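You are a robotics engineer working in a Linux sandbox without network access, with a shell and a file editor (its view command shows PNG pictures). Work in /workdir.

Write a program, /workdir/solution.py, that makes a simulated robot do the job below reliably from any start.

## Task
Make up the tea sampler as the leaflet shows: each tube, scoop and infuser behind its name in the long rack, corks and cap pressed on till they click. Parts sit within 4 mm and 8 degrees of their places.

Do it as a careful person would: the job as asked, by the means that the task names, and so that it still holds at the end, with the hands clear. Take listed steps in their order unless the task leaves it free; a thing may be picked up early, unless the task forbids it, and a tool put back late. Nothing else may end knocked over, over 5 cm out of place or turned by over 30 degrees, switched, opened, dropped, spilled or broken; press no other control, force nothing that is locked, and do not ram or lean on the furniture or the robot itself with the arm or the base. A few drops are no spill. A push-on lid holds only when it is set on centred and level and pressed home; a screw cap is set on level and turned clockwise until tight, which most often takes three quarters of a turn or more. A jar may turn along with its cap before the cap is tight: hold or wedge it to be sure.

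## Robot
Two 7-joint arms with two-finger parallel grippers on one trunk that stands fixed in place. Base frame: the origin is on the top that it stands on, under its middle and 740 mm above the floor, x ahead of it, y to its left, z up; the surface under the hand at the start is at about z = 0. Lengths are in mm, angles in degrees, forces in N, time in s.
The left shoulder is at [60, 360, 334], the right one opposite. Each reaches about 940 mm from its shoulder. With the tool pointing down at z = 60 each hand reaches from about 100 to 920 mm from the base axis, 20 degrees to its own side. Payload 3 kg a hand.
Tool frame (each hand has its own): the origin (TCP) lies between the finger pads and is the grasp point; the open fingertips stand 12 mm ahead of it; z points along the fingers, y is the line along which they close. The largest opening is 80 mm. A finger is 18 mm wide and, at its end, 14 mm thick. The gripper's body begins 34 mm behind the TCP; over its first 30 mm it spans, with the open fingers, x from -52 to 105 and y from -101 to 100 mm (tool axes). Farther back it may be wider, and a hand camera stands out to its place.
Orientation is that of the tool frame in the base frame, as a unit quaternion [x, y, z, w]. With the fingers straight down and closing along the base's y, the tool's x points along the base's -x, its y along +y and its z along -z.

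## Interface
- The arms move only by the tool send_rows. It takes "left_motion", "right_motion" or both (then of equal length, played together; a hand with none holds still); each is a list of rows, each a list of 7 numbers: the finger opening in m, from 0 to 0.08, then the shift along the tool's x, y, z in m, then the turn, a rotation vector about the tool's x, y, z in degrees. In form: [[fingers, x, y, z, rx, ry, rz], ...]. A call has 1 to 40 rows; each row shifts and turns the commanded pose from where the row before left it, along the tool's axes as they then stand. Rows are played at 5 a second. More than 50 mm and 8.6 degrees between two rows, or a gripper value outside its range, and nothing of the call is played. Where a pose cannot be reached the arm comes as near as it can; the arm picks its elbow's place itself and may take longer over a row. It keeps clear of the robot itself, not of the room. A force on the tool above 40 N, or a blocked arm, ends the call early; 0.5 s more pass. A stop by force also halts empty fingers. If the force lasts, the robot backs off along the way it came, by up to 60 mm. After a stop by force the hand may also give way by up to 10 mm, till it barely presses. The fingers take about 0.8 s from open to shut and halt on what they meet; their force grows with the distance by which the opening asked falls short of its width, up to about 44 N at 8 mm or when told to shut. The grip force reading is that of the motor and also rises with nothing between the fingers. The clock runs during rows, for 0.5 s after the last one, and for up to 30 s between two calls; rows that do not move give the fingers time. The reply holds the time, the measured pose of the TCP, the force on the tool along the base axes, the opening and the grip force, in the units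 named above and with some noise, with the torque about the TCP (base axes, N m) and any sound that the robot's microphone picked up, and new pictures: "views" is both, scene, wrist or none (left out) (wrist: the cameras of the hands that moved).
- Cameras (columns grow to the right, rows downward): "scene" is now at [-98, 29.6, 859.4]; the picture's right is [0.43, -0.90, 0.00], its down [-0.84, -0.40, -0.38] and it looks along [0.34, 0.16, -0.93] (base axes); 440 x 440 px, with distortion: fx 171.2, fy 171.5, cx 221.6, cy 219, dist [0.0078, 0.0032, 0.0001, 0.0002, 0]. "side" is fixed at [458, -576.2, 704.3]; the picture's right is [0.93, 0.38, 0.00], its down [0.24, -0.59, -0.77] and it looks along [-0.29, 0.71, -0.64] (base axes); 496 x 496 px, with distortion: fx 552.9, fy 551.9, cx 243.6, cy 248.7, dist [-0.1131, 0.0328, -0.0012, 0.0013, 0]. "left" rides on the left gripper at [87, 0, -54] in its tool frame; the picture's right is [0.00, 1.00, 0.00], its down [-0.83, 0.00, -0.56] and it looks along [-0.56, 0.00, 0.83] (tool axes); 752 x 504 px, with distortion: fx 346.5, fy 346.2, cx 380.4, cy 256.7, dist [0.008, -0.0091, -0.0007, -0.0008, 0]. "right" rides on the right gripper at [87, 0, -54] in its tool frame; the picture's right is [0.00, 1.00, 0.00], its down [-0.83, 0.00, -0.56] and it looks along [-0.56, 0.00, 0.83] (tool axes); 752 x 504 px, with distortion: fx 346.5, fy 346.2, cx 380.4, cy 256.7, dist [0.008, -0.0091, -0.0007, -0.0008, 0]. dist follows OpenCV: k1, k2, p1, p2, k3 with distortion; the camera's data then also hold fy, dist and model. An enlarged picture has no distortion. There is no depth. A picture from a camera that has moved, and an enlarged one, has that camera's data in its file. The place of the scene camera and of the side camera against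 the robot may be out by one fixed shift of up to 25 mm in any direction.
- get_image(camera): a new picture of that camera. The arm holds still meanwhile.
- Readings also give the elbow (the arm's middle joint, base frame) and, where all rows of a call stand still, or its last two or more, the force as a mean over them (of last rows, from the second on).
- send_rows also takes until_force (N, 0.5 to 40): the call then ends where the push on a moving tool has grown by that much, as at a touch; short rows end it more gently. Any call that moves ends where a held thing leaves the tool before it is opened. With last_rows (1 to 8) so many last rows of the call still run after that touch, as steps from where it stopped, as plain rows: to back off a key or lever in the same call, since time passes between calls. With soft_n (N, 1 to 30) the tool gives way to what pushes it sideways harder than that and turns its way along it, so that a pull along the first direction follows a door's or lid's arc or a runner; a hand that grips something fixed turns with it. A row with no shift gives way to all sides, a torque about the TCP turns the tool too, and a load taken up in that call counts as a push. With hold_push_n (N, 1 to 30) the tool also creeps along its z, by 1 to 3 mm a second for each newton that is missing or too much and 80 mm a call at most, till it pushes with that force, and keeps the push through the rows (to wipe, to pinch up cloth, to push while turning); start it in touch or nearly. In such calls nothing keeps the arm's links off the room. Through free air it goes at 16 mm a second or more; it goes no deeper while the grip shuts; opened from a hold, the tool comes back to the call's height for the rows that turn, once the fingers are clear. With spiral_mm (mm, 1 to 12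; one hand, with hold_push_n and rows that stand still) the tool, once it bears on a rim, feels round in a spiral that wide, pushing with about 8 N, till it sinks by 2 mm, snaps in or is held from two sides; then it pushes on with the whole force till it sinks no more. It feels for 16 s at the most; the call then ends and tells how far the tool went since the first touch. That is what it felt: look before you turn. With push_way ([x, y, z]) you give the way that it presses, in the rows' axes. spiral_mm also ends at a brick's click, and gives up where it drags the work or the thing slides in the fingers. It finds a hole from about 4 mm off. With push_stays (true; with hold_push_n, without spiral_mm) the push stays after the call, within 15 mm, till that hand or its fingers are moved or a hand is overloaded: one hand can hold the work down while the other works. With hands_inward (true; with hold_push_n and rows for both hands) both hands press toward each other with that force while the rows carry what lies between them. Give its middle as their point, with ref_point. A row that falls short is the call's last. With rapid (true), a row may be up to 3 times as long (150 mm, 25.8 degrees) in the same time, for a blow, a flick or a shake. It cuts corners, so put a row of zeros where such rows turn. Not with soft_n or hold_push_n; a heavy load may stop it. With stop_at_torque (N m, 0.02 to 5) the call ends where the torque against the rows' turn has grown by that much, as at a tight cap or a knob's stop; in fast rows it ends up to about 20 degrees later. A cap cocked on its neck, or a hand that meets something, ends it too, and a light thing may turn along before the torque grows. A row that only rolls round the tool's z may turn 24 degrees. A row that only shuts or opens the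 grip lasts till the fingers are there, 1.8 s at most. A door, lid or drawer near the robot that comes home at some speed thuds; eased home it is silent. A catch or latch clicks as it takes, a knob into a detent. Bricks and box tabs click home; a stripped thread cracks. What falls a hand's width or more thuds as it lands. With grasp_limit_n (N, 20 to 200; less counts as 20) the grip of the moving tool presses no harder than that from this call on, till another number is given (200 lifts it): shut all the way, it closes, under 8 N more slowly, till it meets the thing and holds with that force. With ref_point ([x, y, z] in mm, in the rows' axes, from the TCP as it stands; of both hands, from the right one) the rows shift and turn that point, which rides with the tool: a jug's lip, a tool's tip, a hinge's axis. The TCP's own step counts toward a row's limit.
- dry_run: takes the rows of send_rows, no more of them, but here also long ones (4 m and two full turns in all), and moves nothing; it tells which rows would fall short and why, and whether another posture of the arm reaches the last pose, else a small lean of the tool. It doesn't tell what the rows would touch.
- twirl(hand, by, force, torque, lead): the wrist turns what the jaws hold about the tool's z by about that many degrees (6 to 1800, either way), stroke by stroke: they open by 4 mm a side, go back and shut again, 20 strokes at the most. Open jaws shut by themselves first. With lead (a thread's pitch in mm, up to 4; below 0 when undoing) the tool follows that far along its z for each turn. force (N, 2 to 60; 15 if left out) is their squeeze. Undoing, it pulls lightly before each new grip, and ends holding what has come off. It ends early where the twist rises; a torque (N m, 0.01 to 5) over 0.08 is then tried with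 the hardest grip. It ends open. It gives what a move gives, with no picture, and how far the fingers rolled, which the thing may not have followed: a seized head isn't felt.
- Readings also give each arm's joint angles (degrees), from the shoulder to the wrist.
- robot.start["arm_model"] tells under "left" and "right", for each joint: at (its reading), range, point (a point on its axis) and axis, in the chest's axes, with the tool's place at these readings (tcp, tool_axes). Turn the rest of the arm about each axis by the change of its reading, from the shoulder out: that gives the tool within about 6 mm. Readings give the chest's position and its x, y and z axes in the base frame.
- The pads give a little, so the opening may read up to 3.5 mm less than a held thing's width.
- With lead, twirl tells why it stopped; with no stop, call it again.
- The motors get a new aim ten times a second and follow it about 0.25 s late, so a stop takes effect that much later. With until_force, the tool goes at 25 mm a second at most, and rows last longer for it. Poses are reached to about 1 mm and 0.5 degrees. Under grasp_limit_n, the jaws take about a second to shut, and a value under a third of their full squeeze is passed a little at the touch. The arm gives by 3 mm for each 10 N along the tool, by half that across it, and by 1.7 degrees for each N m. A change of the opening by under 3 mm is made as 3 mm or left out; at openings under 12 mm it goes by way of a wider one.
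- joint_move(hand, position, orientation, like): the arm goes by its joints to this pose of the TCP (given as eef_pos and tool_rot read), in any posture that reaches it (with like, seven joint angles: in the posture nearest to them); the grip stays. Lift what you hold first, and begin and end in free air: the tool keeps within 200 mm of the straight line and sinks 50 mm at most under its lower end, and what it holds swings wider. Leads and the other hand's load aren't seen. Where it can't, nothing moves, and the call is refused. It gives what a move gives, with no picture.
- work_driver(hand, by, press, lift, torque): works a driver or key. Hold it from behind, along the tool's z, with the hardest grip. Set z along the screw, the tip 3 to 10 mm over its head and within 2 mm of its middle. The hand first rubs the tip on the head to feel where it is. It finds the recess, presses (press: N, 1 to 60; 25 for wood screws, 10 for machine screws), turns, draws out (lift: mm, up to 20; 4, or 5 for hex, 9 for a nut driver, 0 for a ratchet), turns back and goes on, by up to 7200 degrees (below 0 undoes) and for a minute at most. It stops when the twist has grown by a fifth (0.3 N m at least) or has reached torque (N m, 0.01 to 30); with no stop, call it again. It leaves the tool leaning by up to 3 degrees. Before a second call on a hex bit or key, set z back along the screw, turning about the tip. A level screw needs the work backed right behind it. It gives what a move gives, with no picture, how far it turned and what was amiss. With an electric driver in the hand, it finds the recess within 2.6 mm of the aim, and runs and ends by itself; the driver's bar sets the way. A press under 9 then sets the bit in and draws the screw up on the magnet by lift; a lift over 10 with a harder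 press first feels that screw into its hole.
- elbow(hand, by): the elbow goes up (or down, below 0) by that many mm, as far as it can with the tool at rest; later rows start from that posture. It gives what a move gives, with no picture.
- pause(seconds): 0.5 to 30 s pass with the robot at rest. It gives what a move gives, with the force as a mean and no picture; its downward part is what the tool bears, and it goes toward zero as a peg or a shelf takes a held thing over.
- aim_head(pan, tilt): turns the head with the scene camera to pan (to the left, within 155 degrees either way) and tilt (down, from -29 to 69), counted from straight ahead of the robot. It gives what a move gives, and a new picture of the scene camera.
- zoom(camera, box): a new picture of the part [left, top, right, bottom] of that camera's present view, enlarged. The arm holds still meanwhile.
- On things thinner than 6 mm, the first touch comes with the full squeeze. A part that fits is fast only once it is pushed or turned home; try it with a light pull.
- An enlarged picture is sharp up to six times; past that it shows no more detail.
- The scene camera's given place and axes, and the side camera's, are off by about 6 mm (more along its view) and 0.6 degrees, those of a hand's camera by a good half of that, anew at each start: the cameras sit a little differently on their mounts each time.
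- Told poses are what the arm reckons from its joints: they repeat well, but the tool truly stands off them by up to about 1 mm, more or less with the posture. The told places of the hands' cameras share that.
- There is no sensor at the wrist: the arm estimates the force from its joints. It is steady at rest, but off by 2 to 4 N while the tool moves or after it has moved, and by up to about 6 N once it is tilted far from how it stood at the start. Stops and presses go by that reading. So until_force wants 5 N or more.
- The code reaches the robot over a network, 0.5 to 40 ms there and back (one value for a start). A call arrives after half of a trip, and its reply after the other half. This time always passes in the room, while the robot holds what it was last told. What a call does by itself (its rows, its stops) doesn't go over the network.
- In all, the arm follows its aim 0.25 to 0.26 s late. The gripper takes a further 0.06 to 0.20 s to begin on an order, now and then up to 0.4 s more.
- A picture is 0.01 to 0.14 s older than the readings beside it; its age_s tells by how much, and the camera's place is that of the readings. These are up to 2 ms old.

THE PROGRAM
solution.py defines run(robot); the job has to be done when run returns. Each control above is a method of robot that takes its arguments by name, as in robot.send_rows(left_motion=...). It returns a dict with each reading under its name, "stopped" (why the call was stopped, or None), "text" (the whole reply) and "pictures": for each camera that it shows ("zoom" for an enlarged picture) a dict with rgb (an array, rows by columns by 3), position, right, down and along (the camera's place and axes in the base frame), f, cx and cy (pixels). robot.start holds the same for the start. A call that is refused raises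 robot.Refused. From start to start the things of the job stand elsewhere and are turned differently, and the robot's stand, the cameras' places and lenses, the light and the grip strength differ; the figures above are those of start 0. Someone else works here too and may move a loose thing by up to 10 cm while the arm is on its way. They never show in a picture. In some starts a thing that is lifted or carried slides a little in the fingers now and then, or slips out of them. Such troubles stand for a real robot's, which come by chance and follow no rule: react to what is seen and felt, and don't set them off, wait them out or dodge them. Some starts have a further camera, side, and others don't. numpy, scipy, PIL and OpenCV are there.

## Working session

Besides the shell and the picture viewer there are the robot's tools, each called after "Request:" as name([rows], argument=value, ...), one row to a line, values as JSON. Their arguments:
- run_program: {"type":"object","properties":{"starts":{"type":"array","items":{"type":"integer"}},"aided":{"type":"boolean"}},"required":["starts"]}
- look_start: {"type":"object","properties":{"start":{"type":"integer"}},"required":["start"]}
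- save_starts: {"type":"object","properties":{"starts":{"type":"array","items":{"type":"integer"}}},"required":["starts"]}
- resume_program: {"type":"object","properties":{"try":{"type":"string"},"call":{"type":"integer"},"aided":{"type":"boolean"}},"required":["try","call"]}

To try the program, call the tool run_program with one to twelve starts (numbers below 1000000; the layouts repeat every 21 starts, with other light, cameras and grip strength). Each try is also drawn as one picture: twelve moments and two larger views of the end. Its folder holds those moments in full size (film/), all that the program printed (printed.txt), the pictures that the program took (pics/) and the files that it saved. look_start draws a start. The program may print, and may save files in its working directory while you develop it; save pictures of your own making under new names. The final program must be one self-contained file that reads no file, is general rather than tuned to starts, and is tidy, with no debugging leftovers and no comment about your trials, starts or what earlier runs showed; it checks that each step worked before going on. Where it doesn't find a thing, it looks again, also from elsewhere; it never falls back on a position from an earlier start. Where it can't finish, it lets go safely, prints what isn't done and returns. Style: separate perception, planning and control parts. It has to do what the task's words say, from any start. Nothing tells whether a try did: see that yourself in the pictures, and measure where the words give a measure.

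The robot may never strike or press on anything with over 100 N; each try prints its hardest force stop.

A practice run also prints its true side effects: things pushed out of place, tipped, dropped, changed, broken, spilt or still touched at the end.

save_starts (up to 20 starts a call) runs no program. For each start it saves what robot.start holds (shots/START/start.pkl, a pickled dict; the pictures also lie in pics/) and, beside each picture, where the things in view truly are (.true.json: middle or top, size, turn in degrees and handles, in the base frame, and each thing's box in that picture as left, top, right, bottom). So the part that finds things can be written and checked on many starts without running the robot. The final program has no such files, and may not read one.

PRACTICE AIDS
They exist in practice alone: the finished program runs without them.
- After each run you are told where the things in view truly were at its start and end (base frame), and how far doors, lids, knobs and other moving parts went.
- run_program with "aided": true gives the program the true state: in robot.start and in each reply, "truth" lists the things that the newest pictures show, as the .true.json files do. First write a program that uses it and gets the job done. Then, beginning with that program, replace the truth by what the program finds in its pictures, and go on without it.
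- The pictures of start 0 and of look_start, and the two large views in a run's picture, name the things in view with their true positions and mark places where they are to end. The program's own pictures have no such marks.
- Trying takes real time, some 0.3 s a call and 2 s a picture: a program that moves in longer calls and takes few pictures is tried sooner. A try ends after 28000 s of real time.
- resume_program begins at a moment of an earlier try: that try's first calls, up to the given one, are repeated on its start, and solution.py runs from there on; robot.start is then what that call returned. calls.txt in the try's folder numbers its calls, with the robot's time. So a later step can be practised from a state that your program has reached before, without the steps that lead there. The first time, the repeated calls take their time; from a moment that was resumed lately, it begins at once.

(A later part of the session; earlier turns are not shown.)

```bash
cd /workdir; cat dev/src/20_find.py dev/src/25_scene.py
```

```text
# ======================================================================== perception: finding things on the table

TABLE = np.array([[-110.0, -800.0], [650.0, 830.0]])  # the corners of the area that is searched
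# Tints and shades count against the table's.
TEA_TINTS = {"mint": (-0.35, -0.20), "rose": (0.25, 0.45), "chamomile": (-0.05, -0.27), "lavender": (-0.05, 0.72),
             "marigold": (0.30, -0.49), "cornflower": (-0.38, 0.84), "rosehip": (0.63, 0.15), "cinnamon": (0.16, 0.06)}
PATCH, PATCH_HEIGHT = np.array([[-40.0, -40], [40.5, 40.5]]), 13.0  # the plan in which a stopper's colours are read
SHADES = {"table": ((-0.15, 0.0, 0.0), (0.24, 0.035, 0.045)), "stained wood": ((-0.72, 0.125, 0.06), (0.32, 0.045, 0.1)),
          "bare cork": ((-0.03, -0.01, 0.16), (0.24, 0.035, 0.06)),
          "rubber": ((-0.95, -0.14, 0.30), (0.33, 0.055, 0.09))}  # brightness and tint: their mean and spread


def stamp(shape, yaw, pitch, reach):
    """The pattern `shape(x, y)` turned by yaw, as a kernel for plans."""
    spots = grid_of(np.array([[-reach] * 2, [reach + 1] * 2], float), pitch) @ turn_z(yaw)[:2, :2]
    return shape(spots[..., 0], spots[..., 1]).astype(np.float32)


def peaks(score, grid, floor, apart):
    """The cells of the local maxima above `floor`, best first."""
    size = 2 * int(apart / (grid[1, 0, 0] - grid[0, 0, 0])) + 1
    found = []
    for cell in sorted(map(tuple, np.argwhere((score > floor) & (score == ndimage.maximum_filter(score, size)))),
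                       key=lambda cell: -score[cell]):
        if all(norm(grid[cell] - grid[other]) > apart for other in found):
            found.append(cell)
    return found


class Ground:
    """Where the table is bare, and where it is white; whatever else lies on it counts as a low obstacle."""
    PITCH, HEIGHT = 2.5, 40.0

    def __init__(self, views):
        self.grid = grid_of(TABLE, self.PITCH)
        plans = [view.plan(self.grid, 0.0) for view in views]
        white = sum(shown & (colours.min(2) > 0.55 * (colours.max(2) + 30)) for colours, shown in plans)
        self.white = white / np.maximum(sum(shown for _, shown in plans), 1)
        self.bare, self.known = np.zeros((2,) + self.white.shape, bool)
        self.update(views, [])

    def update(self, views, blocks):
        """Takes in more views, and known things: what lies close round those is their shadow, not an obstacle."""
        for view in views:
            colours, shown = view.plan(self.grid, 0.0)
            self.bare |= shown & (norm(tint(colours) - view.wood) < 0.08)
        for block in blocks:
            self.known |= block.distance(np.pad(self.grid, ((0, 0), (0, 0), (0, 1)), constant_values=6.0)) < 22
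        free = ndimage.binary_closing(self.bare) | self.known
        self.room = self.PITCH * ndimage.distance_transform_edt(np.pad(free, 1))[1:-1, 1:-1]

    def distance(self, points):
        cells = np.round((points[..., :2] - TABLE[0]) / self.PITCH).astype(int).clip(0, np.array(self.bare.shape) - 1)
        return np.hypot(self.room[cells[..., 0], cells[..., 1]], np.maximum(points[..., 2] - self.HEIGHT, 0))


def find_leaflets(ground):
    """A block for each leaflet: an A3 sheet that leans back at 60 degrees from a white edge on the table."""
    def strip(at, low, high):
        return lambda x, y: ((np.abs(x - at) < 12) & (np.abs(y) >= low) & (np.abs(y) < high)) / (24 * 420 / pitch ** 2)

    pitch, yaws = 2 * ground.PITCH, np.arange(-40.0, 41, 2)
    grid, white, bare = (plan[::2, ::2].astype(np.float32) for plan in (ground.grid, ground.white, ground.bare))
    scores = []
    for yaw in yaws:
        paper, beside, ahead, table = (
            cv2.filter2D(plan, -1, stamp(shape, yaw, pitch, 260), borderType=cv2.BORDER_REPLICATE)
            for plan, shape in ((white, strip(14, 0, 210)), (white, strip(14, 210, 250)),
                                (white, strip(-14, 0, 210)), (bare, strip(-14, 0, 210))))
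        scores.append((paper - ahead - beside) * (table > 0.6))
    blocks = []
    for cell in peaks(np.max(scores, 0), grid, 0.55, 300):
        axes = turn_z(yaws[np.argmax(scores, 0)[cell]]) @ turn_by([0, 30, 0])
        blocks.append(Block(at_height(grid[cell], 0) + axes @ [70, 0, 100], (75, 213, 200), axes))
    return blocks


def find_rack(views, pitch=4.0):
    """Pose (x, y, yaw) of the rack, a dark bar with a row of darker holes, or None. Its x points to the infuser."""
    def rack(x, y):
        off = np.hypot(x % 36 - 18, y)
        hole, between = (np.abs(x) < 144) & (off < 11), (np.abs(x) < 150) & (np.abs(y) < 20) & (off > 15)
        bar, table = (np.abs(x) < 180) & (np.abs(y) < 40), (np.abs(x) < 180) & (np.abs(np.abs(y) - 60) < 10)
        return sum(light / light.sum() - dark / dark.sum() for light, dark in ((between, hole), (table, bar)))

    grid = grid_of(TABLE, pitch)
    plans = [view.plan(grid, RACK_TOP) for view in views]
    count = sum(shown for _, shown in plans)
    level = sum(np.log(colour[..., 0] + 10) * shown for colour, shown in plans) / np.maximum(count, 1)
    level = np.where(count > 0, level, np.median(level[count > 0]) - 0.5).astype(np.float32)
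    guesses = []
    for yaw in np.arange(-180.0, 0, 2.5):
        score = cv2.filter2D(level, -1, stamp(rack, yaw, pitch, 196))
        guesses.append((score.max(), *grid.reshape(-1, 2)[score.argmax()], yaw))
    _, x, y, yaw = max(guesses)
    rims = holes_outline(HOLES)
    fits = [fit_outline(views, lambda pose, view: rims.placed(at_height(pose, 0), turn_z(pose[2])),
                        [x + shift * np.cos(np.radians(yaw)), y + shift * np.sin(np.radians(yaw)), way],
                        [6, 6, 2], (6, 4, 3, 3)) for way in (yaw, yaw + 180) for shift in (-36, 0, 36)]
    best = max(fits, key=lambda fit: fit.support)
    return best.values if best.support > 0.2 else None


def probe(view, spots, pattern):
    """Colours at a pattern of points (towards the camera, aside, up) about each spot, and where all are shown."""
    towards = view.position[:2] - spots
    towards /= np.maximum(norm(towards), 1e-6)[:, None]
    xy = spots[:, None] + pattern[:, :1] * towards[:, None] + pattern[:, 1:2] * (towards[:, None, ::-1] * [-1, 1])
    colours, shown = view.colours(np.concatenate([xy, np.broadcast_to(pattern[:, 2:], xy.shape[:2] + (1,))], -1))
    return colours, shown.all(1)


def fan(radius, z, angles):
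    """Pattern points on a level circle; angle 0 is towards the camera."""
    angles = np.radians(angles)
    return np.stack([radius * np.cos(angles), radius * np.sin(angles), np.full(len(angles), float(z))], 1)


def score_map(views, grid, height, rate, share):
    """For each spot the mean of its best marks `rate(view, spots)`, from this share of the views that show it."""
    spots = grid.reshape(-1, 2)
    marks = np.full((len(views), len(spots)), np.nan)
    for row, view in zip(marks, views):
        seen = view.plan(grid, height)[1].ravel()
        row[seen] = rate(view, spots[seen])
    used = np.maximum(np.ceil(share * np.isfinite(marks).sum(0)), 2)
    ranked = -np.sort(-np.nan_to_num(marks).clip(0), 0)
    return ((ranked * (np.arange(len(views))[:, None] < used)).sum(0) / used).reshape(grid.shape[:2])


def rate_blob(view, spots):
    """Marks for something of a stopper's size, standing or lying, whose tint is not the table's."""
    inside = np.concatenate([fan(3, 14, [0, 120, 240]), fan(7.5, 14, np.arange(0, 360, 40))])
    colours, shown = probe(view, spots, np.concatenate([inside, fan(25, 14, np.arange(0, 360, 30))]))
    within, around = np.split(np.minimum(norm(tint(colours) - view.wood) / 0.14, 1), [len(inside)], 1)
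    return np.where(shown, within.mean(1) - around.mean(1), np.nan)


def rate_band(view, spots):
    """Marks for the white band of a tube in a stand: paler than what is below, above and beside it."""
    z = STAND_FLOOR + (BAND_LOW + BAND_HIGH) / 2
    pattern = [fan(BAND_RADIUS, z + up, np.arange(-60, 61, 20)) for up in (0, -16, 17)] + [fan(21, z, [-75, 75])]
    colours, shown = probe(view, spots, np.concatenate(pattern))
    band, below, above, beside = np.split(colours.min(2), [7, 14, 21], 1)
    marks = np.sort((band - np.maximum(below, above)) / (band + 40), 1)[:, 1:].clip(-0.2, 0.5).mean(1)
    marks *= (5 * np.median(band / (colours[:, :7].max(2) + 10), 1) - 1.25).clip(0, 1)
    level = np.median(band, 1)
    marks = np.minimum(marks, (level - beside.max(1)) / (level + 40) + 0.15)
    return np.where(shown & (norm(view.position[:2] - spots) > 0.2 * (view.position[2] - z)), marks, np.nan)


def stand_places(pose, side):
    """The feet of a stand's four tubes and of its tool; `side` is where the back tube stands."""
    places = np.array([[0, -58, 0], [0, 0, 0], [0, 58, 0], [68, 58 * side, 0], [68, 0, 0]], float)
    return places @ turn_z(pose[2]).T + at_height(pose, STAND_FLOOR)


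def find_stands(views, pitch=2.5):
    """The two stands, by the bands of their tubes: for each its pose and side, as `stand_places` takes them."""
    grid = grid_of(TABLE, pitch)
    marks = np.sqrt(ndimage.maximum_filter(score_map(views, grid, STAND_FLOOR + BAND_HIGH, rate_band, 0.6), 3))
    best, how = np.zeros(marks.shape), np.zeros(marks.shape + (2,))
    for side in (1, -1):
        for yaw in np.arange(-180.0, 180, 2):
            shifts = np.round(stand_places([0, 0, yaw], side)[:4, :2] / pitch).astype(int)
            score = np.mean([np.roll(marks, -shift, (0, 1)) for shift in shifts], 0) ** 2
            how[score > best] = yaw, side
            best = np.maximum(best, score)
    stands = []
    for cell in peaks(best, grid, 0.12, 150)[:2]:
        yaw, side = how[cell]

        def bands(pose, view, side=side):
            return Outline.join([seen_from(view, band_outline, foot, np.eye(3)) for foot in stand_places(pose, side)[:4]])

        stands.append((fit_outline(views, bands, [*grid[cell], yaw], [4, 4, 3], (4, 3, 2, 2), "white").values, side))
    return stands


def tint_at(views, centre, radius):
    """The tint, against the table's, of a level disc, in the views that look down on it most steeply."""
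    disc = np.concatenate([ring(radius * share, 0, 12) for share in (0.35, 0.7, 1.0)]) + centre
    tints = []
    for view in sorted(views, key=lambda view: norm((view.position - centre)[:2])):
        colours, shown = view.colours(disc)
        if shown.all():
            tints.append(tint(np.median(colours, 0)) - view.wood)
    return np.mean(tints[:2], 0) if tints else np.full(2, 9.0)


def name_teas(views, feet):
    """Which tea each tube holds: {tea: foot}. A tube whose colour fits none is left out."""
    seen = np.array([tint_at(views, foot + 71 * UP, 6) for foot in feet]).reshape(-1, 2)
    misfit = norm(seen[:, None] - np.array([TEA_TINTS[tea] for tea in TEAS]))
    return {TEAS[j]: feet[i] for i, j in zip(*linear_sum_assignment(misfit ** 2)) if misfit[i, j] < 0.25}


def find_blobs(views):
    """Spots on the table where stoppers may be, each with its mark, the clearest first."""
    grid = grid_of(TABLE, 3.0)
    score = ndimage.gaussian_filter(score_map(views, grid, 14, rate_blob, 0.7), 1.0)
    return [(grid[cell], score[cell]) for cell in peaks(score, grid, 0.28, 18)]


def shades_around(view, spot):
    """Brightness and tint on the PATCH about this spot, against the table's there; and where they are shown."""
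    table, shown = view.colours(ring(32, 0) + at_height(spot, 0))
    table = np.median(table[np.argsort(norm(tint(table) - view.wood) + ~shown)[:12]], 0)
    colours, shown = view.plan(grid_of(PATCH + spot[:2], 1.0), PATCH_HEIGHT)
    colours, shown = ndimage.gaussian_filter(colours, (1.2, 1.2, 0))[::2, ::2], shown[::2, ::2]
    return np.dstack([np.log((colours[..., 1] + 8) / (table[1] + 8)), tint(colours) - tint(table)]), shown


def resemblance(shades, stuff):
    """1 where the shades are like those of this stuff, -1 where they are like the table's, 0 where they are like neither."""
    table, own = (np.minimum(norm((shades - mean) / spread) ** 2 / 12, 1) for mean, spread in (SHADES["table"], SHADES[stuff]))
    return (table - own).astype(np.float32)
# ======================================================================== perception: what is known of the scene

@dataclass(eq=False)
class Kind:
    """A kind of part. Heights count from its foot."""
    height: float
    radius: float
    opaque: float  # it hides what is behind it up to this height
    grip: float  # where the TCP takes it
    outline: callable
    image: str  # the picture's channel in which its outline stands out
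    plug: float = 0.0  # how deep it goes into what it stoppers
    stuffs: tuple = ()  # what a stopper's head and plug are made of
    lies: tuple = (90,)  # its tilts when it lies: on its side, or tipped onto its plug


TUBE = Kind(100.0, 13.0, BAND_HIGH, 90.0, band_outline, "white")
KINDS = {**{tea: TUBE for tea in TEAS},
         "scoop": Kind(108.0, 13.5, 108.0, 89.0, scoop_outline, "grey"),
         "infuser": Kind(100.0, 9.0, 100.0, 90.0, infuser_outline, "grey"),
         "cork": Kind(27.0, 13.5, 27.0, 24.0, stopper_outline(CORK_HEAD, CORK_PLUG, False), "yellow", 11.0,
                      ("stained wood", "bare cork"), (90, 75)),
         "cap": Kind(26.0, 10.5, 26.0, 20.0, stopper_outline(CAP_HEAD, CAP_PLUG, True), "warmth", 9.0, ("rubber", "rubber"))}
ROBOT_BLOCKS = (
    [Block(np.array([60.0, y, 65]), (0, 0, 65), radius=62) for y in (-360, 360)]
    + [Block(np.array([60.0, y, 0]), (0, 0, 10), radius=78) for y in (-360, 360)]
    + [Block(np.array([-25.0, y, 20]), (40, 60, 40), radius=32) for y in (-360, 360)]
    + [Block(np.array([0.0, 0, 0]), (0, 0, 40), radius=52), Block(np.array([-15.0, 0, 85]), (82, 26, 10), radius=6),
       Block(np.array([-60.0, 0, 475]), (12, 8, 385), turn_by([0, -8.5, 0]), 10),
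       Block(np.array([-110.0, 0, 860]), (0, 0, 0), radius=90)])
# The robot keeps its hands out of a wide zone round the foot of each arm.
ZONES = {hand: [Can(np.array([65.5, 354.0 * side]), -50, 144, 87.5, coat) for side, coat in ((own, 12.5), (-own, 18))]
         for hand, own in zip(HANDS, (1, -1))}
BEHIND_MAST = Block(np.array([-560.0, 0, 500]), (500, 1, 800))  # no arm reaches round the back of the mast
TOP = Block(np.array([300.0, 0, -100]), (900, 1500, 100))
WALL = Block(np.array([880.0, 0, 0]), (200, 1500, 1500))
LOW_AIR = Block(np.array([300.0, 0, 0]), (900, 1500, 130))  # all that stands on the table, but for the leaflets
ANY_LEAFLET = Block(np.array([680.0, 0, 0]), (200, 1500, 270))


@dataclass(eq=False)
class Place:
    """Where a part is, or is to go: in or over a hole of the rack, in a stand, or on the table."""
    foot: np.ndarray
    yaw: float = 0.0  # where the scoop's mouth faces, or where a lying part's top points
    hole: str = None
    depth: float = 0.0  # how far under a rim the foot is
    tilt: int = 0  # about 90 if it lies, 180 if it stands on its head

    @property
    def lying(self):
        return 0 < self.tilt < 180

    @property
    def axes(self):
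        return turn_z(self.yaw) @ turn_by([0, self.tilt, 0])

    def points_like(self, other):
        return self.axes[:, 2] @ other.axes[:, 2] > 0.9


def on_table(kind, spot, tilt=0, yaw=0.0):
    """The place of a part that rests on the table with its middle over this spot."""
    place = Place(None, yaw, tilt=tilt)
    place.foot = at_height(spot, kind.radius if place.lying else kind.height / 2) - kind.height / 2 * place.axes[:, 2]
    return place


@dataclass(eq=False)
class Part:
    name: str
    place: Place
    flaw: str = None  # what is amiss with it though it is in its place

    @property
    def kind(self):
        return KINDS[self.name]

    @property
    def middle(self):
        return self.place.foot + self.place.axes[:, 2] * self.kind.height / 2

    def body(self, height):
        foot, axes, radius = self.place.foot, self.place.axes, self.kind.radius + 0.5
        if self.place.tilt:
            return Block(foot + axes[:, 2] * height / 2, (radius, radius, height / 2), axes)
        return Can(foot, foot[2], foot[2] + height, radius)


class Scene:
    def __init__(self):
        self.rack, self.ground, self.parts = None, None, []
        self.stands, self.leaflets = [], [ANY_LEAFLET]
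        self.barred = []  # (hand, tcp, axes) that the robot would not go to
        self.drawn = set()  # the numbers of the stands that have been drawn back

    def seat(self, hole, stopper=None):
        """The place in this hole of the rack or, for a stopper, on what stands in it."""
        rim, depth = (RACK_FLOOR + 100, KINDS[stopper].plug) if stopper else (RACK_TOP, RACK_TOP - RACK_FLOOR)
        foot = turn_z(self.rack[2]) @ [HOLES[hole][0], 0, 0] + at_height(self.rack, rim - depth)
        return Place(foot, self.rack[2] - 90, hole, depth)

    def at(self, hole, stopper=False):
        """The part that stands in this hole, or the stopper on it, or None."""
        return next((part for part in self.parts if part.place.hole == hole and bool(part.kind.plug) == stopper), None)

    def named(self, name):
        return [part for part in self.parts if part.name == name]

    def missing(self):
        """The names of the parts that are yet to be found."""
        return [name for name in KINDS if len(self.named(name)) < (len(TEAS) if name == "cork" else 1)]

    def move_rack(self, pose):
        """Takes the rack, and what stands in it, to be at this pose."""
        turn = turn_z(pose[2] - self.rack[2])
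        for part in self.parts:
            if part.place.hole:
                part.place.foot = turn @ (part.place.foot - at_height(self.rack, 0)) + at_height(pose, 0)
                part.place.yaw += pose[2] - self.rack[2]
        self.rack = np.array(pose)

    def stand_of(self, tool):
        return int(np.argmin([stand.distance(tool.place.foot) for stand in self.stands]))

    def draw_stand(self, tool, shift):
        """Takes this tool, and the stand that it is in, to be shifted."""
        number = self.stand_of(tool)
        self.drawn.add(number)
        self.stands[number].centre = self.stands[number].centre + shift
        tool.place = replace(tool.place, foot=tool.place.foot + shift)
        self.ground.update([], self.stands)

    def furniture(self):
        centre, axes = at_height(self.rack, 0), turn_z(self.rack[2])
        return [TOP, WALL, Block(centre, (182, 24, RACK_TOP), axes), Block(centre, (188, 45, 6), axes),
                *self.stands, *self.leaflets]

    def solids(self, without=None):
        return self.furniture() + [part.body(part.kind.height) for part in self.parts if part is not without]

    def screens(self, without=None):
        return self.furniture()[1:] + ROBOT_BLOCKS + [part.body(part.kind.opaque) for part in self.parts if part is not without]

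    def airspace(self):
        """What a travelling arm keeps clear of."""
        return [LOW_AIR, WALL, *self.leaflets]


def locate(views, kind, place, screens, reach):
    """Where a part near `place` is in the views, and the share of its outline that shows there.

    `reach` is how many mm from `place` its edges are sought.
    """
    def placed(values):
        return replace(place, foot=values[:3], yaw=values[3])

    def outline(values, view):
        return seen_from(view, kind.outline, values[:3], placed(values).axes)

    guess = np.array([*place.foot, place.yaw])
    seen = {view: in_sight(view.position, outline(guess, view).points, screens) for view in views}
    views = [view for view in views if seen[view].any()]
    if not views:
        return place, 0.0
    reaches = np.maximum(np.array([reach, 0.9]) * views[-1].scale(place.foot + kind.grip * UP), [3.0, 2.0])
    fit = fit_outline(views, lambda values, view: outline(values, view).where(seen[view]), guess,
                      [4.0, 4.0, 0.7, 15.0 if place.lying else 1.0], np.geomspace(*reaches, 4), kind.image)
    return placed(fit.values), fit.support


def attitude(views, kind, place):
    """How a part is tilted and turned about its foot at `place`: a fit whose values are a rotation vector."""
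    def outline(turn, view):
        return seen_from(view, kind.outline, place.foot, turn_by(turn) @ place.axes)

    guesses = [tilt + turn * UP for tilt in [np.zeros(3), *ring(7.0, 0, 6 * (not place.hole))] for turn in (0, -20, 20, -40, 40)]
    return max((fit_outline(views, outline, guess, [3, 3, 15], (12, 8, 5, 3, 2, 2), kind.image) for guess in guesses),
               key=lambda fit: fit.support)


def locate_rack(views, scene, hole, screens):
    """The rack's pose by the rims of this empty hole and those near it, and the share of them that shows there."""
    near = [name for name in HOLES if name == hole or not scene.at(name) and abs(HOLES[name][0] - HOLES[hole][0]) < 80]
    rims = Outline.join([holes_outline([hole], 40), holes_outline(near)])
    rims.points[:, 0] -= HOLES[hole][0]
    guess = np.array([*scene.seat(hole).foot[:2], 0.0, scene.rack[2]])

    def outline(values):
        return rims.placed(values[:3], turn_z(values[3]))

    seen = {view: in_sight(view.position, outline(guess).points, screens) for view in views}
    fit = fit_outline(views, lambda values, view: outline(values).where(seen[view]), guess, [3, 3, 0.7, 0.2], (7, 4, 2, 2))
    yaw = fit.values[3]
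    return np.r_[fit.values[:2] - turn_z(yaw)[:2, 0] * HOLES[hole][0], yaw], fit.support


def read_stands(views, scene):
    """Enters the stands, their tubes and their tools into the scene."""
    stands = find_stands(views)
    places = [stand_places(*stand) for stand in stands]
    scene.stands = [Block(at_height((feet[1] + feet[4]) / 2, 0), (57, 82, STAND_TOP), turn_z(pose[2]))
                    for (pose, _), feet in zip(stands, places)]
    teas = name_teas(views, [foot for feet in places for foot in feet[:4]])
    scene.parts = [Part(tea, Place(foot, depth=STAND_TOP - STAND_FLOOR)) for tea, foot in teas.items()]
    if len(stands) == 2:
        tools = [Place(feet[4], pose[2] + 180, depth=STAND_TOP - STAND_FLOOR)
                 for (pose, _), feet in zip(stands, places)]
        tools.sort(key=lambda place: tint_at(views, place.foot + 100 * UP, 6) @ [-1, 1])  # wood first, then steel
        scene.parts += [Part(name, place) for name, place in zip(TOOLS, tools)]


def head_and_plug(kind, place, eye):
    """Where on a plan about a stopper at this place its head shows from the eye, and where its plug."""
    plan = np.pad(grid_of(0.75 * PATCH, 2.0), ((0, 0), (0, 0), (0, 1)), constant_values=PATCH_HEIGHT)
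    heights = np.arange(0.75, kind.height + 1, 1.5)
    way = (eye - PATCH_HEIGHT * UP) / (eye[2] - PATCH_HEIGHT)
    rays = (plan[:, :, None] + (heights - PATCH_HEIGHT)[:, None] * way - place.foot) @ place.axes
    out, along = np.hypot(rays[..., 0], rays[..., 1]), rays[..., 2]
    head = (heights * ((out < kind.radius) & (along > kind.plug) & (along < kind.height))).max(-1)
    plug = (heights * ((out < kind.radius - 3) & (along > 0) & (along < kind.plug + 1))).max(-1)
    return (head > plug).astype(np.float32), (plug > head).astype(np.float32)


def likenesses(views, kind, spot, screens):
    """For each way a stopper can rest, the place near the spot that fits the colours best, and how well (1 at most)."""
    places = [on_table(kind, (0, 0), *rest) for rest in [(0, 0), (180, 0)] + [(90, yaw) for yaw in range(0, 360, 20)]]
    grid, middle = grid_of(PATCH, 2.0), at_height(spot, PATCH_HEIGHT)
    fit, area = np.zeros((len(places),) + grid.shape[:2]), 1e-6
    for view in views:
        shades, shown = shades_around(view, spot)
        if shown[16:25, 16:25].all() and in_sight(view.position, middle[None] + 7 * UP, screens)[0]:
            signs = [resemblance(shades, stuff) * shown for stuff in kind.stuffs]
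            masks = [head_and_plug(kind, place, view.position - at_height(spot, 0)) for place in places]
            weight = view.scale(middle) * (view.position[2] - PATCH_HEIGHT) / norm(view.position - middle)
            fit += weight * np.array([sum(cv2.filter2D(sign, -1, mask) for sign, mask in zip(signs, pair)) for pair in masks])
            area += weight * np.sum(masks) / len(places)
    fit = np.where(norm(grid) < 13, fit / area, -1).reshape(len(places), -1)
    return [(on_table(kind, spot[:2] + grid.reshape(-1, 2)[row.argmax()], place.tilt, place.yaw), row.max())
            for place, row in zip(places, fit)]


def settle_stopper(views, kind, spot, screens, expected=None):
    """How a stopper near this spot rests on the table, and the share of its outline that shows so; 0 if there is none."""
    guesses = [(place, likeness + 0.12 * bool(expected and place.points_like(expected)))
               for place, likeness in likenesses(views, kind, spot, screens)]
    best = max(likeness for _, likeness in guesses)
    if best < 0.2:
        return guesses[0][0], 0.0
    found = [(*locate(views, kind, place, screens, 4.0), likeness) for place, likeness in guesses if likeness > best - 0.18]
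    place, support, _ = max(found, key=lambda entry: entry[1] + entry[2])

    def resting(place, tilt):
        return on_table(kind, place.foot + kind.height / 2 * place.axes[:, 2], tilt, place.yaw)

    if place.lying:
        usual = expected.tilt if expected and expected.lying else 90
        place, support = max((locate(views, kind, resting(place, tilt), screens, 2.5) for tilt in kind.lies),
                             key=lambda entry: entry[1] + 0.06 * (entry[0].tilt == usual))
    return resting(place, place.tilt), support


def read_stoppers(views, scene):
    """Enters the corks and the cap on the table into the scene, in place of those known before."""
    scene.parts = [part for part in scene.parts if part.place.hole or not part.kind.plug]

    def room(spot):
        return least_distance(at_height(spot, 8)[None], scene.solids()[1:] + ROBOT_BLOCKS)

    for spot, mark in find_blobs(views):
        names = [name for name in ("cork", "cap") if name in scene.missing()]
        if names and room(spot) > 3:
            name, place, support = max(((name, *settle_stopper(views, KINDS[name], spot, scene.screens())) for name in names),
                                       key=lambda entry: entry[2])
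            note("stopper", name, spot.round(), place.tilt, round(mark, 2), round(support, 2))
            if support > max(1.08 - mark, 0.55) and room(Part(name, place).middle) > 5:
                scene.parts.append(Part(name, place))
    scene.ground.update(views, scene.solids()[2:] + ROBOT_BLOCKS)
```

```bash
cd /workdir; cat dev/src/30_arm.py dev/src/35_route.py dev/src/40_reach.py
```

```text
# ======================================================================== planning: the arms

# The left arm is the mirror image of the right one. Joint angles are the robot's readings.
SHOULDER = np.array([60.0, -360.0, 334.0])
MIRROR = {"left": np.array([1.0, -1.0, 1.0]), "right": np.ones(3)}
UPPER_ARM, FOREARM, ELBOW_OFFSET, WRIST_OFFSET, WRIST_TO_TCP = 316.0, 384.0, 82.5, 88.0, 207.0
LINKS = [(0, 0, 0), (0, 0, -1), (0, UPPER_ARM, 1), (ELBOW_OFFSET, 0, 1),
         (-ELBOW_OFFSET, FOREARM, -1), (0, 0, 1), (WRIST_OFFSET, 0, 1)]  # offset, length, quarter twists
JOINT_SIGN = np.array([1, 1, 1, -1, 1, -1, 1])
JOINT_ZERO = np.array([0, 0, 0, 0, 0, 180, 0])
JOINT_LOW = np.array([-164.0, -99, -164, 6, -164, -33, -209])
JOINT_HIGH = np.array([164.0, 99, 164, 174, 164, 179, 119])

# Balls (link, x, y, z, radius) that cover an arm; link 7 is the tool.
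BALLS = np.array(
    [(0, 0, 0, -170, 56), (0, 0, 0, -130, 56), (0, 0, -20, -85, 56), (0, 0, -50, -45, 56), (0, 0, -74, 0, 66),
     (0, 0, -30, 0, 56), (1, 0, 0, 30, 56), (1, 0, 0, 74, 66), (1, 0, -45, 50, 56), (1, 0, -85, 20, 56),
     (1, 0, -130, 0, 56), (1, 0, -170, 0, 56), (2, 0, 0, -100, 56), (2, 15, 10, -65, 56), (2, 50, 35, -30, 55),
     (2, 82, 56, 0, 56), (2, 82, 20, 0, 56), (3, 0, 0, 20, 56), (3, 0, 0, 56, 56), (3, -45, 35, 35, 55),
     (3, -75, 70, 8, 56), (3, -82, 105, 0, 56), (4, 0, 0, -225, 56), (4, 0, 15, -195, 52), (4, 0, 55, -165, 38),
     (4, 0, 78, -130, 32), (4, 0, 88, -95, 32), (4, 0, 92, -60, 35), (4, 0, 82, 0, 50), (4, 0, 35, 0, 50),
     (5, 0, 0, 8, 50), (5, 45, 10, 3, 50), (5, 88, -10, 0, 46), (5, 88, 38, 0, 46), (6, 0, 0, 68, 46)]
    + [(7, 0, y, z, 27) for y in (-80, -40, 0, 40, 80) for z in (-56, -88)]
    + [(7, 0, -70, -122, 24), (7, 0, 70, -122, 24), (7, -36, 0, -60, 26), (7, 90, 0, -58, 22), (7, 55, 0, -78, 14),
       (7, 0, -50, -20, 16), (7, 0, 50, -20, 16), (7, 0, -47, 3, 11), (7, 0, 47, 3, 11)], float)
BALL_LINK = BALLS[:, 0].astype(int)
ON_TOOL = BALL_LINK == 7
SELF_PAIRS = np.array([(i, j) for i, a in enumerate(BALL_LINK) for j, b in enumerate(BALL_LINK)
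                       if (a <= 1 and b >= 4 and j > 23) or (a in (2, 3) and b == 7) or (a == 4 and b == 7)]).T


def off_shoulder(point):
    """The level direction from the nearer shoulder to this point."""
    away = at_height(point - SHOULDER * [1, -np.sign(point[1]), 1], 0)
    return away / norm(away)


def link_frames(hand, joints):
    """Frames (..., 8, 4, 4) of the seven links and the tool."""
    q = np.radians(np.asarray(joints, float) * JOINT_SIGN + JOINT_ZERO)
    frame = np.broadcast_to(np.eye(4), q.shape[:-1] + (4, 4)).copy()
    frame[..., :3, 3] = SHOULDER
    frames = []
    for i, (offset, length, sa) in enumerate(LINKS):
        ca, c, s = 1 - abs(sa), np.cos(q[..., i]), np.sin(q[..., i])
        step = np.zeros_like(frame)
        step[..., 0, 0], step[..., 0, 1] = c, -s
        step[..., 1, 0], step[..., 1, 1] = s * ca, c * ca
        step[..., 2, 0], step[..., 2, 1] = s * sa, c * sa
        step[..., 1:3, 2] = -sa, ca
        step[..., 3] = offset, -sa * length, ca * length, 1
        frame = frame @ step
        frames.append(frame)
    to_tool = np.diag([-1.0, -MIRROR[hand][1], 1.0, 1.0])
    to_tool[2, 3] = WRIST_TO_TCP
    frames = np.stack(frames + [frame @ to_tool], -3)
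    frames[..., :3, :] *= MIRROR[hand][:, None]
    return frames


def tool_pose(hand, joints):
    frame = link_frames(hand, joints)[..., 7, :, :]
    return frame[..., :3, 3], frame[..., :3, :3]


def ball_centres(frames):
    own = frames[..., BALL_LINK, :3, :]
    return (own[..., :3] @ BALLS[:, 1:4, None])[..., 0] + own[..., 3]


def postures(hand, position, axes, step=4.0):
    """All postures within the joint ranges that give this tool pose, by steps of the last joint."""
    flip = MIRROR[hand]
    position, axes = position * flip, axes * flip[:, None] * flip
    q7 = np.radians(np.arange(JOINT_LOW[6] + 1, JOINT_HIGH[6], step))
    x6 = np.outer(-np.cos(q7), axes[:, 0]) + np.outer(np.sin(q7), axes[:, 1])
    z6 = np.cross(axes[:, 2], x6)
    span = SHOULDER - (position - WRIST_TO_TCP * axes[:, 2] - WRIST_OFFSET * x6)
    d = norm(span)
    back = span / d[:, None]
    upper, fore = np.hypot(UPPER_ARM, ELBOW_OFFSET), np.hypot(FOREARM, ELBOW_OFFSET)
    e1 = z6 - dot(back, z6)[:, None] * back
    with np.errstate(invalid="ignore", divide="ignore"):
        at_shoulder = np.arccos((d * d + upper ** 2 - fore ** 2) / (2 * d * upper)) + np.arctan(ELBOW_OFFSET / UPPER_ARM)
        at_wrist = np.arccos((d * d + fore ** 2 - upper ** 2) / (2 * d * fore)) + np.arctan(ELBOW_OFFSET / FOREARM)
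        swivel = np.arccos(-dot(back, z6) / np.tan(at_wrist) / norm(e1))[:, None]
        e1 = e1 / norm(e1)[:, None]
    a, b = at_shoulder[:, None], at_wrist[:, None]
    found = []
    for side in (1, -1):
        out = np.cos(swivel) * e1 + side * np.sin(swivel) * np.cross(back, e1)
        z5 = -np.cos(b) * back - np.sin(b) * out
        z3, x3 = -np.cos(a) * back + np.sin(a) * out, -np.sin(a) * back - np.cos(a) * out
        z4, x5 = np.cross(x3, z3), np.cross(z5, z6)
        q5 = np.arctan2(-dot(x5, z4), dot(x5, np.cross(z5, z4)))
        q6 = (1.5 * np.pi - np.arctan2(dot(x6, z5), dot(x6, x5))) % (2 * np.pi) - np.pi / 2
        for facing in (1, -1):
            q1 = np.arctan2(facing * z3[:, 1], facing * z3[:, 0])
            q2 = facing * np.arccos(np.clip(z3[:, 2], -1, 1))
            z2 = np.stack([-np.sin(q1), np.cos(q1), 0 * q1], -1)
            q3 = np.arctan2(dot(x3, z2), dot(x3, np.cross(z2, z3)))
            found.append(np.stack([q1, q2, q3, at_shoulder + at_wrist, q5, q6, q7], -1))
    found = np.degrees(np.concatenate(found))
    return found[joint_margin(found) >= 0]


def joint_margin(joints):
    return np.minimum(joints - JOINT_LOW, JOINT_HIGH - joints).min(-1)


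def jacobian(hand, frames):
    """Tool speed (m, rad) for each radian of a joint."""
    axis = frames[..., :7, :3, 2] * (JOINT_SIGN * MIRROR[hand][1])[:, None]
    lever = (frames[..., 7:, :3, 3] - frames[..., :7, :3, 3]) / 1000
    return np.concatenate([np.cross(axis, lever), axis], -1).swapaxes(-1, -2)


def least_step(jac, error):
    gram = jac @ jac.swapaxes(-1, -2) + 1e-5 * np.eye(jac.shape[-2])
    return np.degrees(jac.swapaxes(-1, -2) @ np.linalg.solve(gram, error[..., None]))[..., 0]


def follow(hand, joints, position, axes, step=20.0):
    """Postures (steps, n, 7) along a straight line to a pose, as the robot picks them when it plays rows."""
    joints = np.atleast_2d(joints).astype(float)
    start, start_axes = tool_pose(hand, joints[0])
    turn = turn_of(axes @ start_axes.T)
    count = int(max(norm(position - start) / step, norm(turn) / 6)) + 1
    path = []
    for t in np.linspace(0, 1, count + 1)[1:]:
        aim, aim_axes = start + t * (position - start), turn_by(t * turn) @ start_axes
        for _ in range(2):
            frames = link_frames(hand, joints)
            twist = np.cross(frames[:, 7, :3, :3].swapaxes(1, 2), aim_axes.T).sum(1) / 2
            error = np.concatenate([(aim - frames[:, 7, :3, 3]) / 1000, twist], -1)
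            joints = joints + least_step(jacobian(hand, frames), error)
        path.append(joints)


# ======================================================================== planning: postures and routes

@dataclass
class Load:
    """What a hand carries: balls (x, y, z, radius) and its upward axis in the tool frame, and the tilt it bears."""
    balls: np.ndarray
    axis: np.ndarray
    tilt: float


class Space:
    """The room as one arm meets it."""
    WRIST_SLACK = 22.0  # the balls of forearm and hand overlap before the real links touch

    def __init__(self, hand, other_joints, blocks, load=None):
        self.hand, self.load = hand, load
        self.blocks = blocks
        self.other = ball_centres(link_frames(other_hand(hand), other_joints))

    def clearance(self, joints, hand_too=True):
        """Least gap of each posture to the robot itself and the room; `hand_too` tests the hand against the room."""
        joints = np.atleast_2d(joints)
        frames = link_frames(self.hand, joints)
        centres, radius = ball_centres(frames), BALLS[:, 4]
        i, j = SELF_PAIRS
        slack = self.WRIST_SLACK * (BALL_LINK[i] == 4)
        gap = (norm(centres[:, i] - centres[:, j]) - radius[i] - radius[j] + slack).min(1)
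        moving = BALL_LINK >= 2
        centres, radius, on_tool = centres[:, moving], radius[moving], ON_TOOL[moving]
        if self.load and hand_too:
            carried = self.load.balls[:, :3] @ frames[:, 7, :3, :3].swapaxes(1, 2) + frames[:, 7:, :3, 3]
            centres, radius = np.concatenate([centres, carried], 1), np.r_[radius, self.load.balls[:, 3]]
        squares = dot(centres, centres)[..., None] + dot(self.other, self.other) - 2 * centres @ self.other.T
        gap = np.minimum(gap, (np.sqrt(np.maximum(squares, 0)) - radius[:, None] - BALLS[:, 4]).min((1, 2)) - 8)
        if not hand_too:
            centres, radius = centres[:, ~on_tool], radius[~on_tool]
        for block in [*ROBOT_BLOCKS, *ZONES[self.hand], BEHIND_MAST, *self.blocks]:
            gap = np.minimum(gap, (block.distance(centres) - radius).min(1))
        return gap

    def comfort(self, path, hand_too=True):
        """For paths (steps, n, 7): 1 far from joint stops, singular postures and obstacles, 0 or less if unusable."""
        flat = path.reshape(-1, 7)
        jac = jacobian(self.hand, link_frames(self.hand, flat)) * np.array([1, 1, 1, 0.3, 0.3, 0.3])[:, None]
        agility = np.sqrt(np.maximum(np.linalg.eigvalsh(jac @ jac.swapaxes(1, 2))[:, 0], 0))
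        marks = np.minimum.reduce([(joint_margin(flat) - 1) / 14, (agility - 0.012) / 0.05,
                                   (self.clearance(flat, hand_too) - 5) / 35])
        return np.minimum(marks, 1).reshape(path.shape[:-1]).min(0)

    def tilt(self, joints):
        return np.degrees(np.arccos(np.clip((tool_pose(self.hand, joints)[1] @ self.load.axis)[..., 2], -1, 1)))

    def levelled(self, joints):
        """The nearest posture that holds the load upright."""
        for _ in range(6):
            frames = link_frames(self.hand, joints)
            twist = np.cross(frames[7, :3, :3] @ self.load.axis, UP)
            joints = joints + least_step(jacobian(self.hand, frames)[3:5], twist[:2])
            joints = np.clip(joints, JOINT_LOW + 3, JOINT_HIGH - 3)
        return joints

    def leg(self, a, b, need, depth=3):
        """Postures that lead from a to b by straight joint moves, or None. `need(joints)` is the gap to keep."""
        line = np.linspace(a, b, int(np.abs(b - a).max() / 2.5) + 3)
        frames = link_frames(self.hand, line)
        tcp, elbow = frames[:, 7, :3, 3], frames[:, 3, :3, 3]
        tipped = self.load and self.tilt(line).max() > self.load.tilt
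        swings = (norm(tcp - np.linspace(tcp[0], tcp[-1], len(tcp))).max() > 130
                  or tcp[:, 2].min() < min(tcp[0, 2], tcp[-1, 2]) - 35
                  or elbow[0, 2] - elbow[-1, 2] > 50)  # the robot would choose a posture with a higher elbow
        if not tipped and not swings:
            return [b] if (self.clearance(line) >= need(line)).all() else None
        if depth == 0:
            return None
        middle = self.levelled((a + b) / 2) if tipped else (a + b) / 2
        first = self.leg(a, middle, need, depth - 1)
        second = first and self.leg(middle, b, need, depth - 1)
        return second and first + second

    def route(self, start, goal, rng, detour=False, gap=25.0):
        """Postures that lead from start to goal with a gap to everything, or None. A `detour` is not the direct way."""
        ends = np.array([start, goal])
        end_gaps = self.clearance(ends) - 3

        def need(line):
            away = np.abs(line[:, None] - ends).max(-1)
            return np.minimum((end_gaps + 0.5 * np.maximum(away - 6, 0)).min(1), gap)

        found = None if detour else self.leg(start, goal, need)
        for count in (150, 600, 1500):
            found = found or self.search(np.concatenate([ends, self.stopovers(ends, count, gap, rng)]), need)
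        return found

    def stopovers(self, ends, count, gap, rng):
        """Free postures scattered around the line between two postures, and close around each."""
        t = np.clip(rng.uniform(-0.3, 1.3, (3 * count, 1)), 0, 1)
        spread = rng.uniform(5, 25 + count / 15, (3 * count, 1))
        joints = ends[0] + t * (ends[1] - ends[0]) + spread * rng.normal(size=(3 * count, 7))
        joints = np.clip(joints, JOINT_LOW + 4, JOINT_HIGH - 4)
        if self.load:
            joints = np.array([self.levelled(q) for q in joints])
            joints = joints[self.tilt(joints) < self.load.tilt / 2]
        return joints[self.clearance(joints) > gap + 5][:count]

    def search(self, nodes, need):
        """Shortest route from node 0 to node 1; legs are only tested once a candidate route uses them."""
        length = norm((nodes[:, None] - nodes) * [1.2, 1.2, 1, 1, 0.6, 0.6, 0.3])
        cost, legs = 20 + length * (1 + length / 200), {(0, 1): None}
        for _ in range(120):
            total, before = dijkstra(cost, indices=0, return_predecessors=True)
            if total[1] > 1e5:
                return None
            chain = [1]
            while chain[0] != 0:
                chain.insert(0, before[chain[0]])
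            steps = list(zip(chain, chain[1:]))
            for a, b in steps:
                if (a, b) not in legs:
                    legs[a, b] = self.leg(nodes[a], nodes[b], need)
                if legs[a, b] is None:
                    cost[a, b] = cost[b, a] = 1e6
            if all(legs[step] for step in steps):
                return [q for step in steps for q in legs[step]]
        return None


def other_hand(hand):
    return HANDS[hand == HANDS[0]]


def joint_distance(a, b):
    return norm((a - b) * [1.2, 1.2, 1, 1, 0.7, 0.7, 0.4])


def vantages(space, start, target, distance, slant, yaw):
    """Postures whose camera looks at the target from about that far, `slant` off the vertical, facing about `yaw`."""
    found = []
    for swing in (0, -25, 25, -50, 50, -80, 80, -120, 120, 180):
        for further in (0, 60):
            axes = tool_axes(yaw + swing, slant - CAMERA_SLANT)
            position = target - axes @ (CAMERA_AXES[:, 2] * (distance + further) + CAMERA_PLACE)
            options = postures(space.hand, position, axes, step=8.0)
            if len(options):
                comfort = space.comfort(options[None])
                marks = np.minimum(comfort, 0.7) - joint_distance(options, start) / 500 - abs(swing) / 100 - further / 200
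                best = np.argmax(np.where(comfort > 0.3, marks, -np.inf))
                if comfort[best] > 0.3:
                    found.append((marks[best], options[best]))
    return [joints for _, joints in sorted(found, key=lambda pair: -pair[0])]
```

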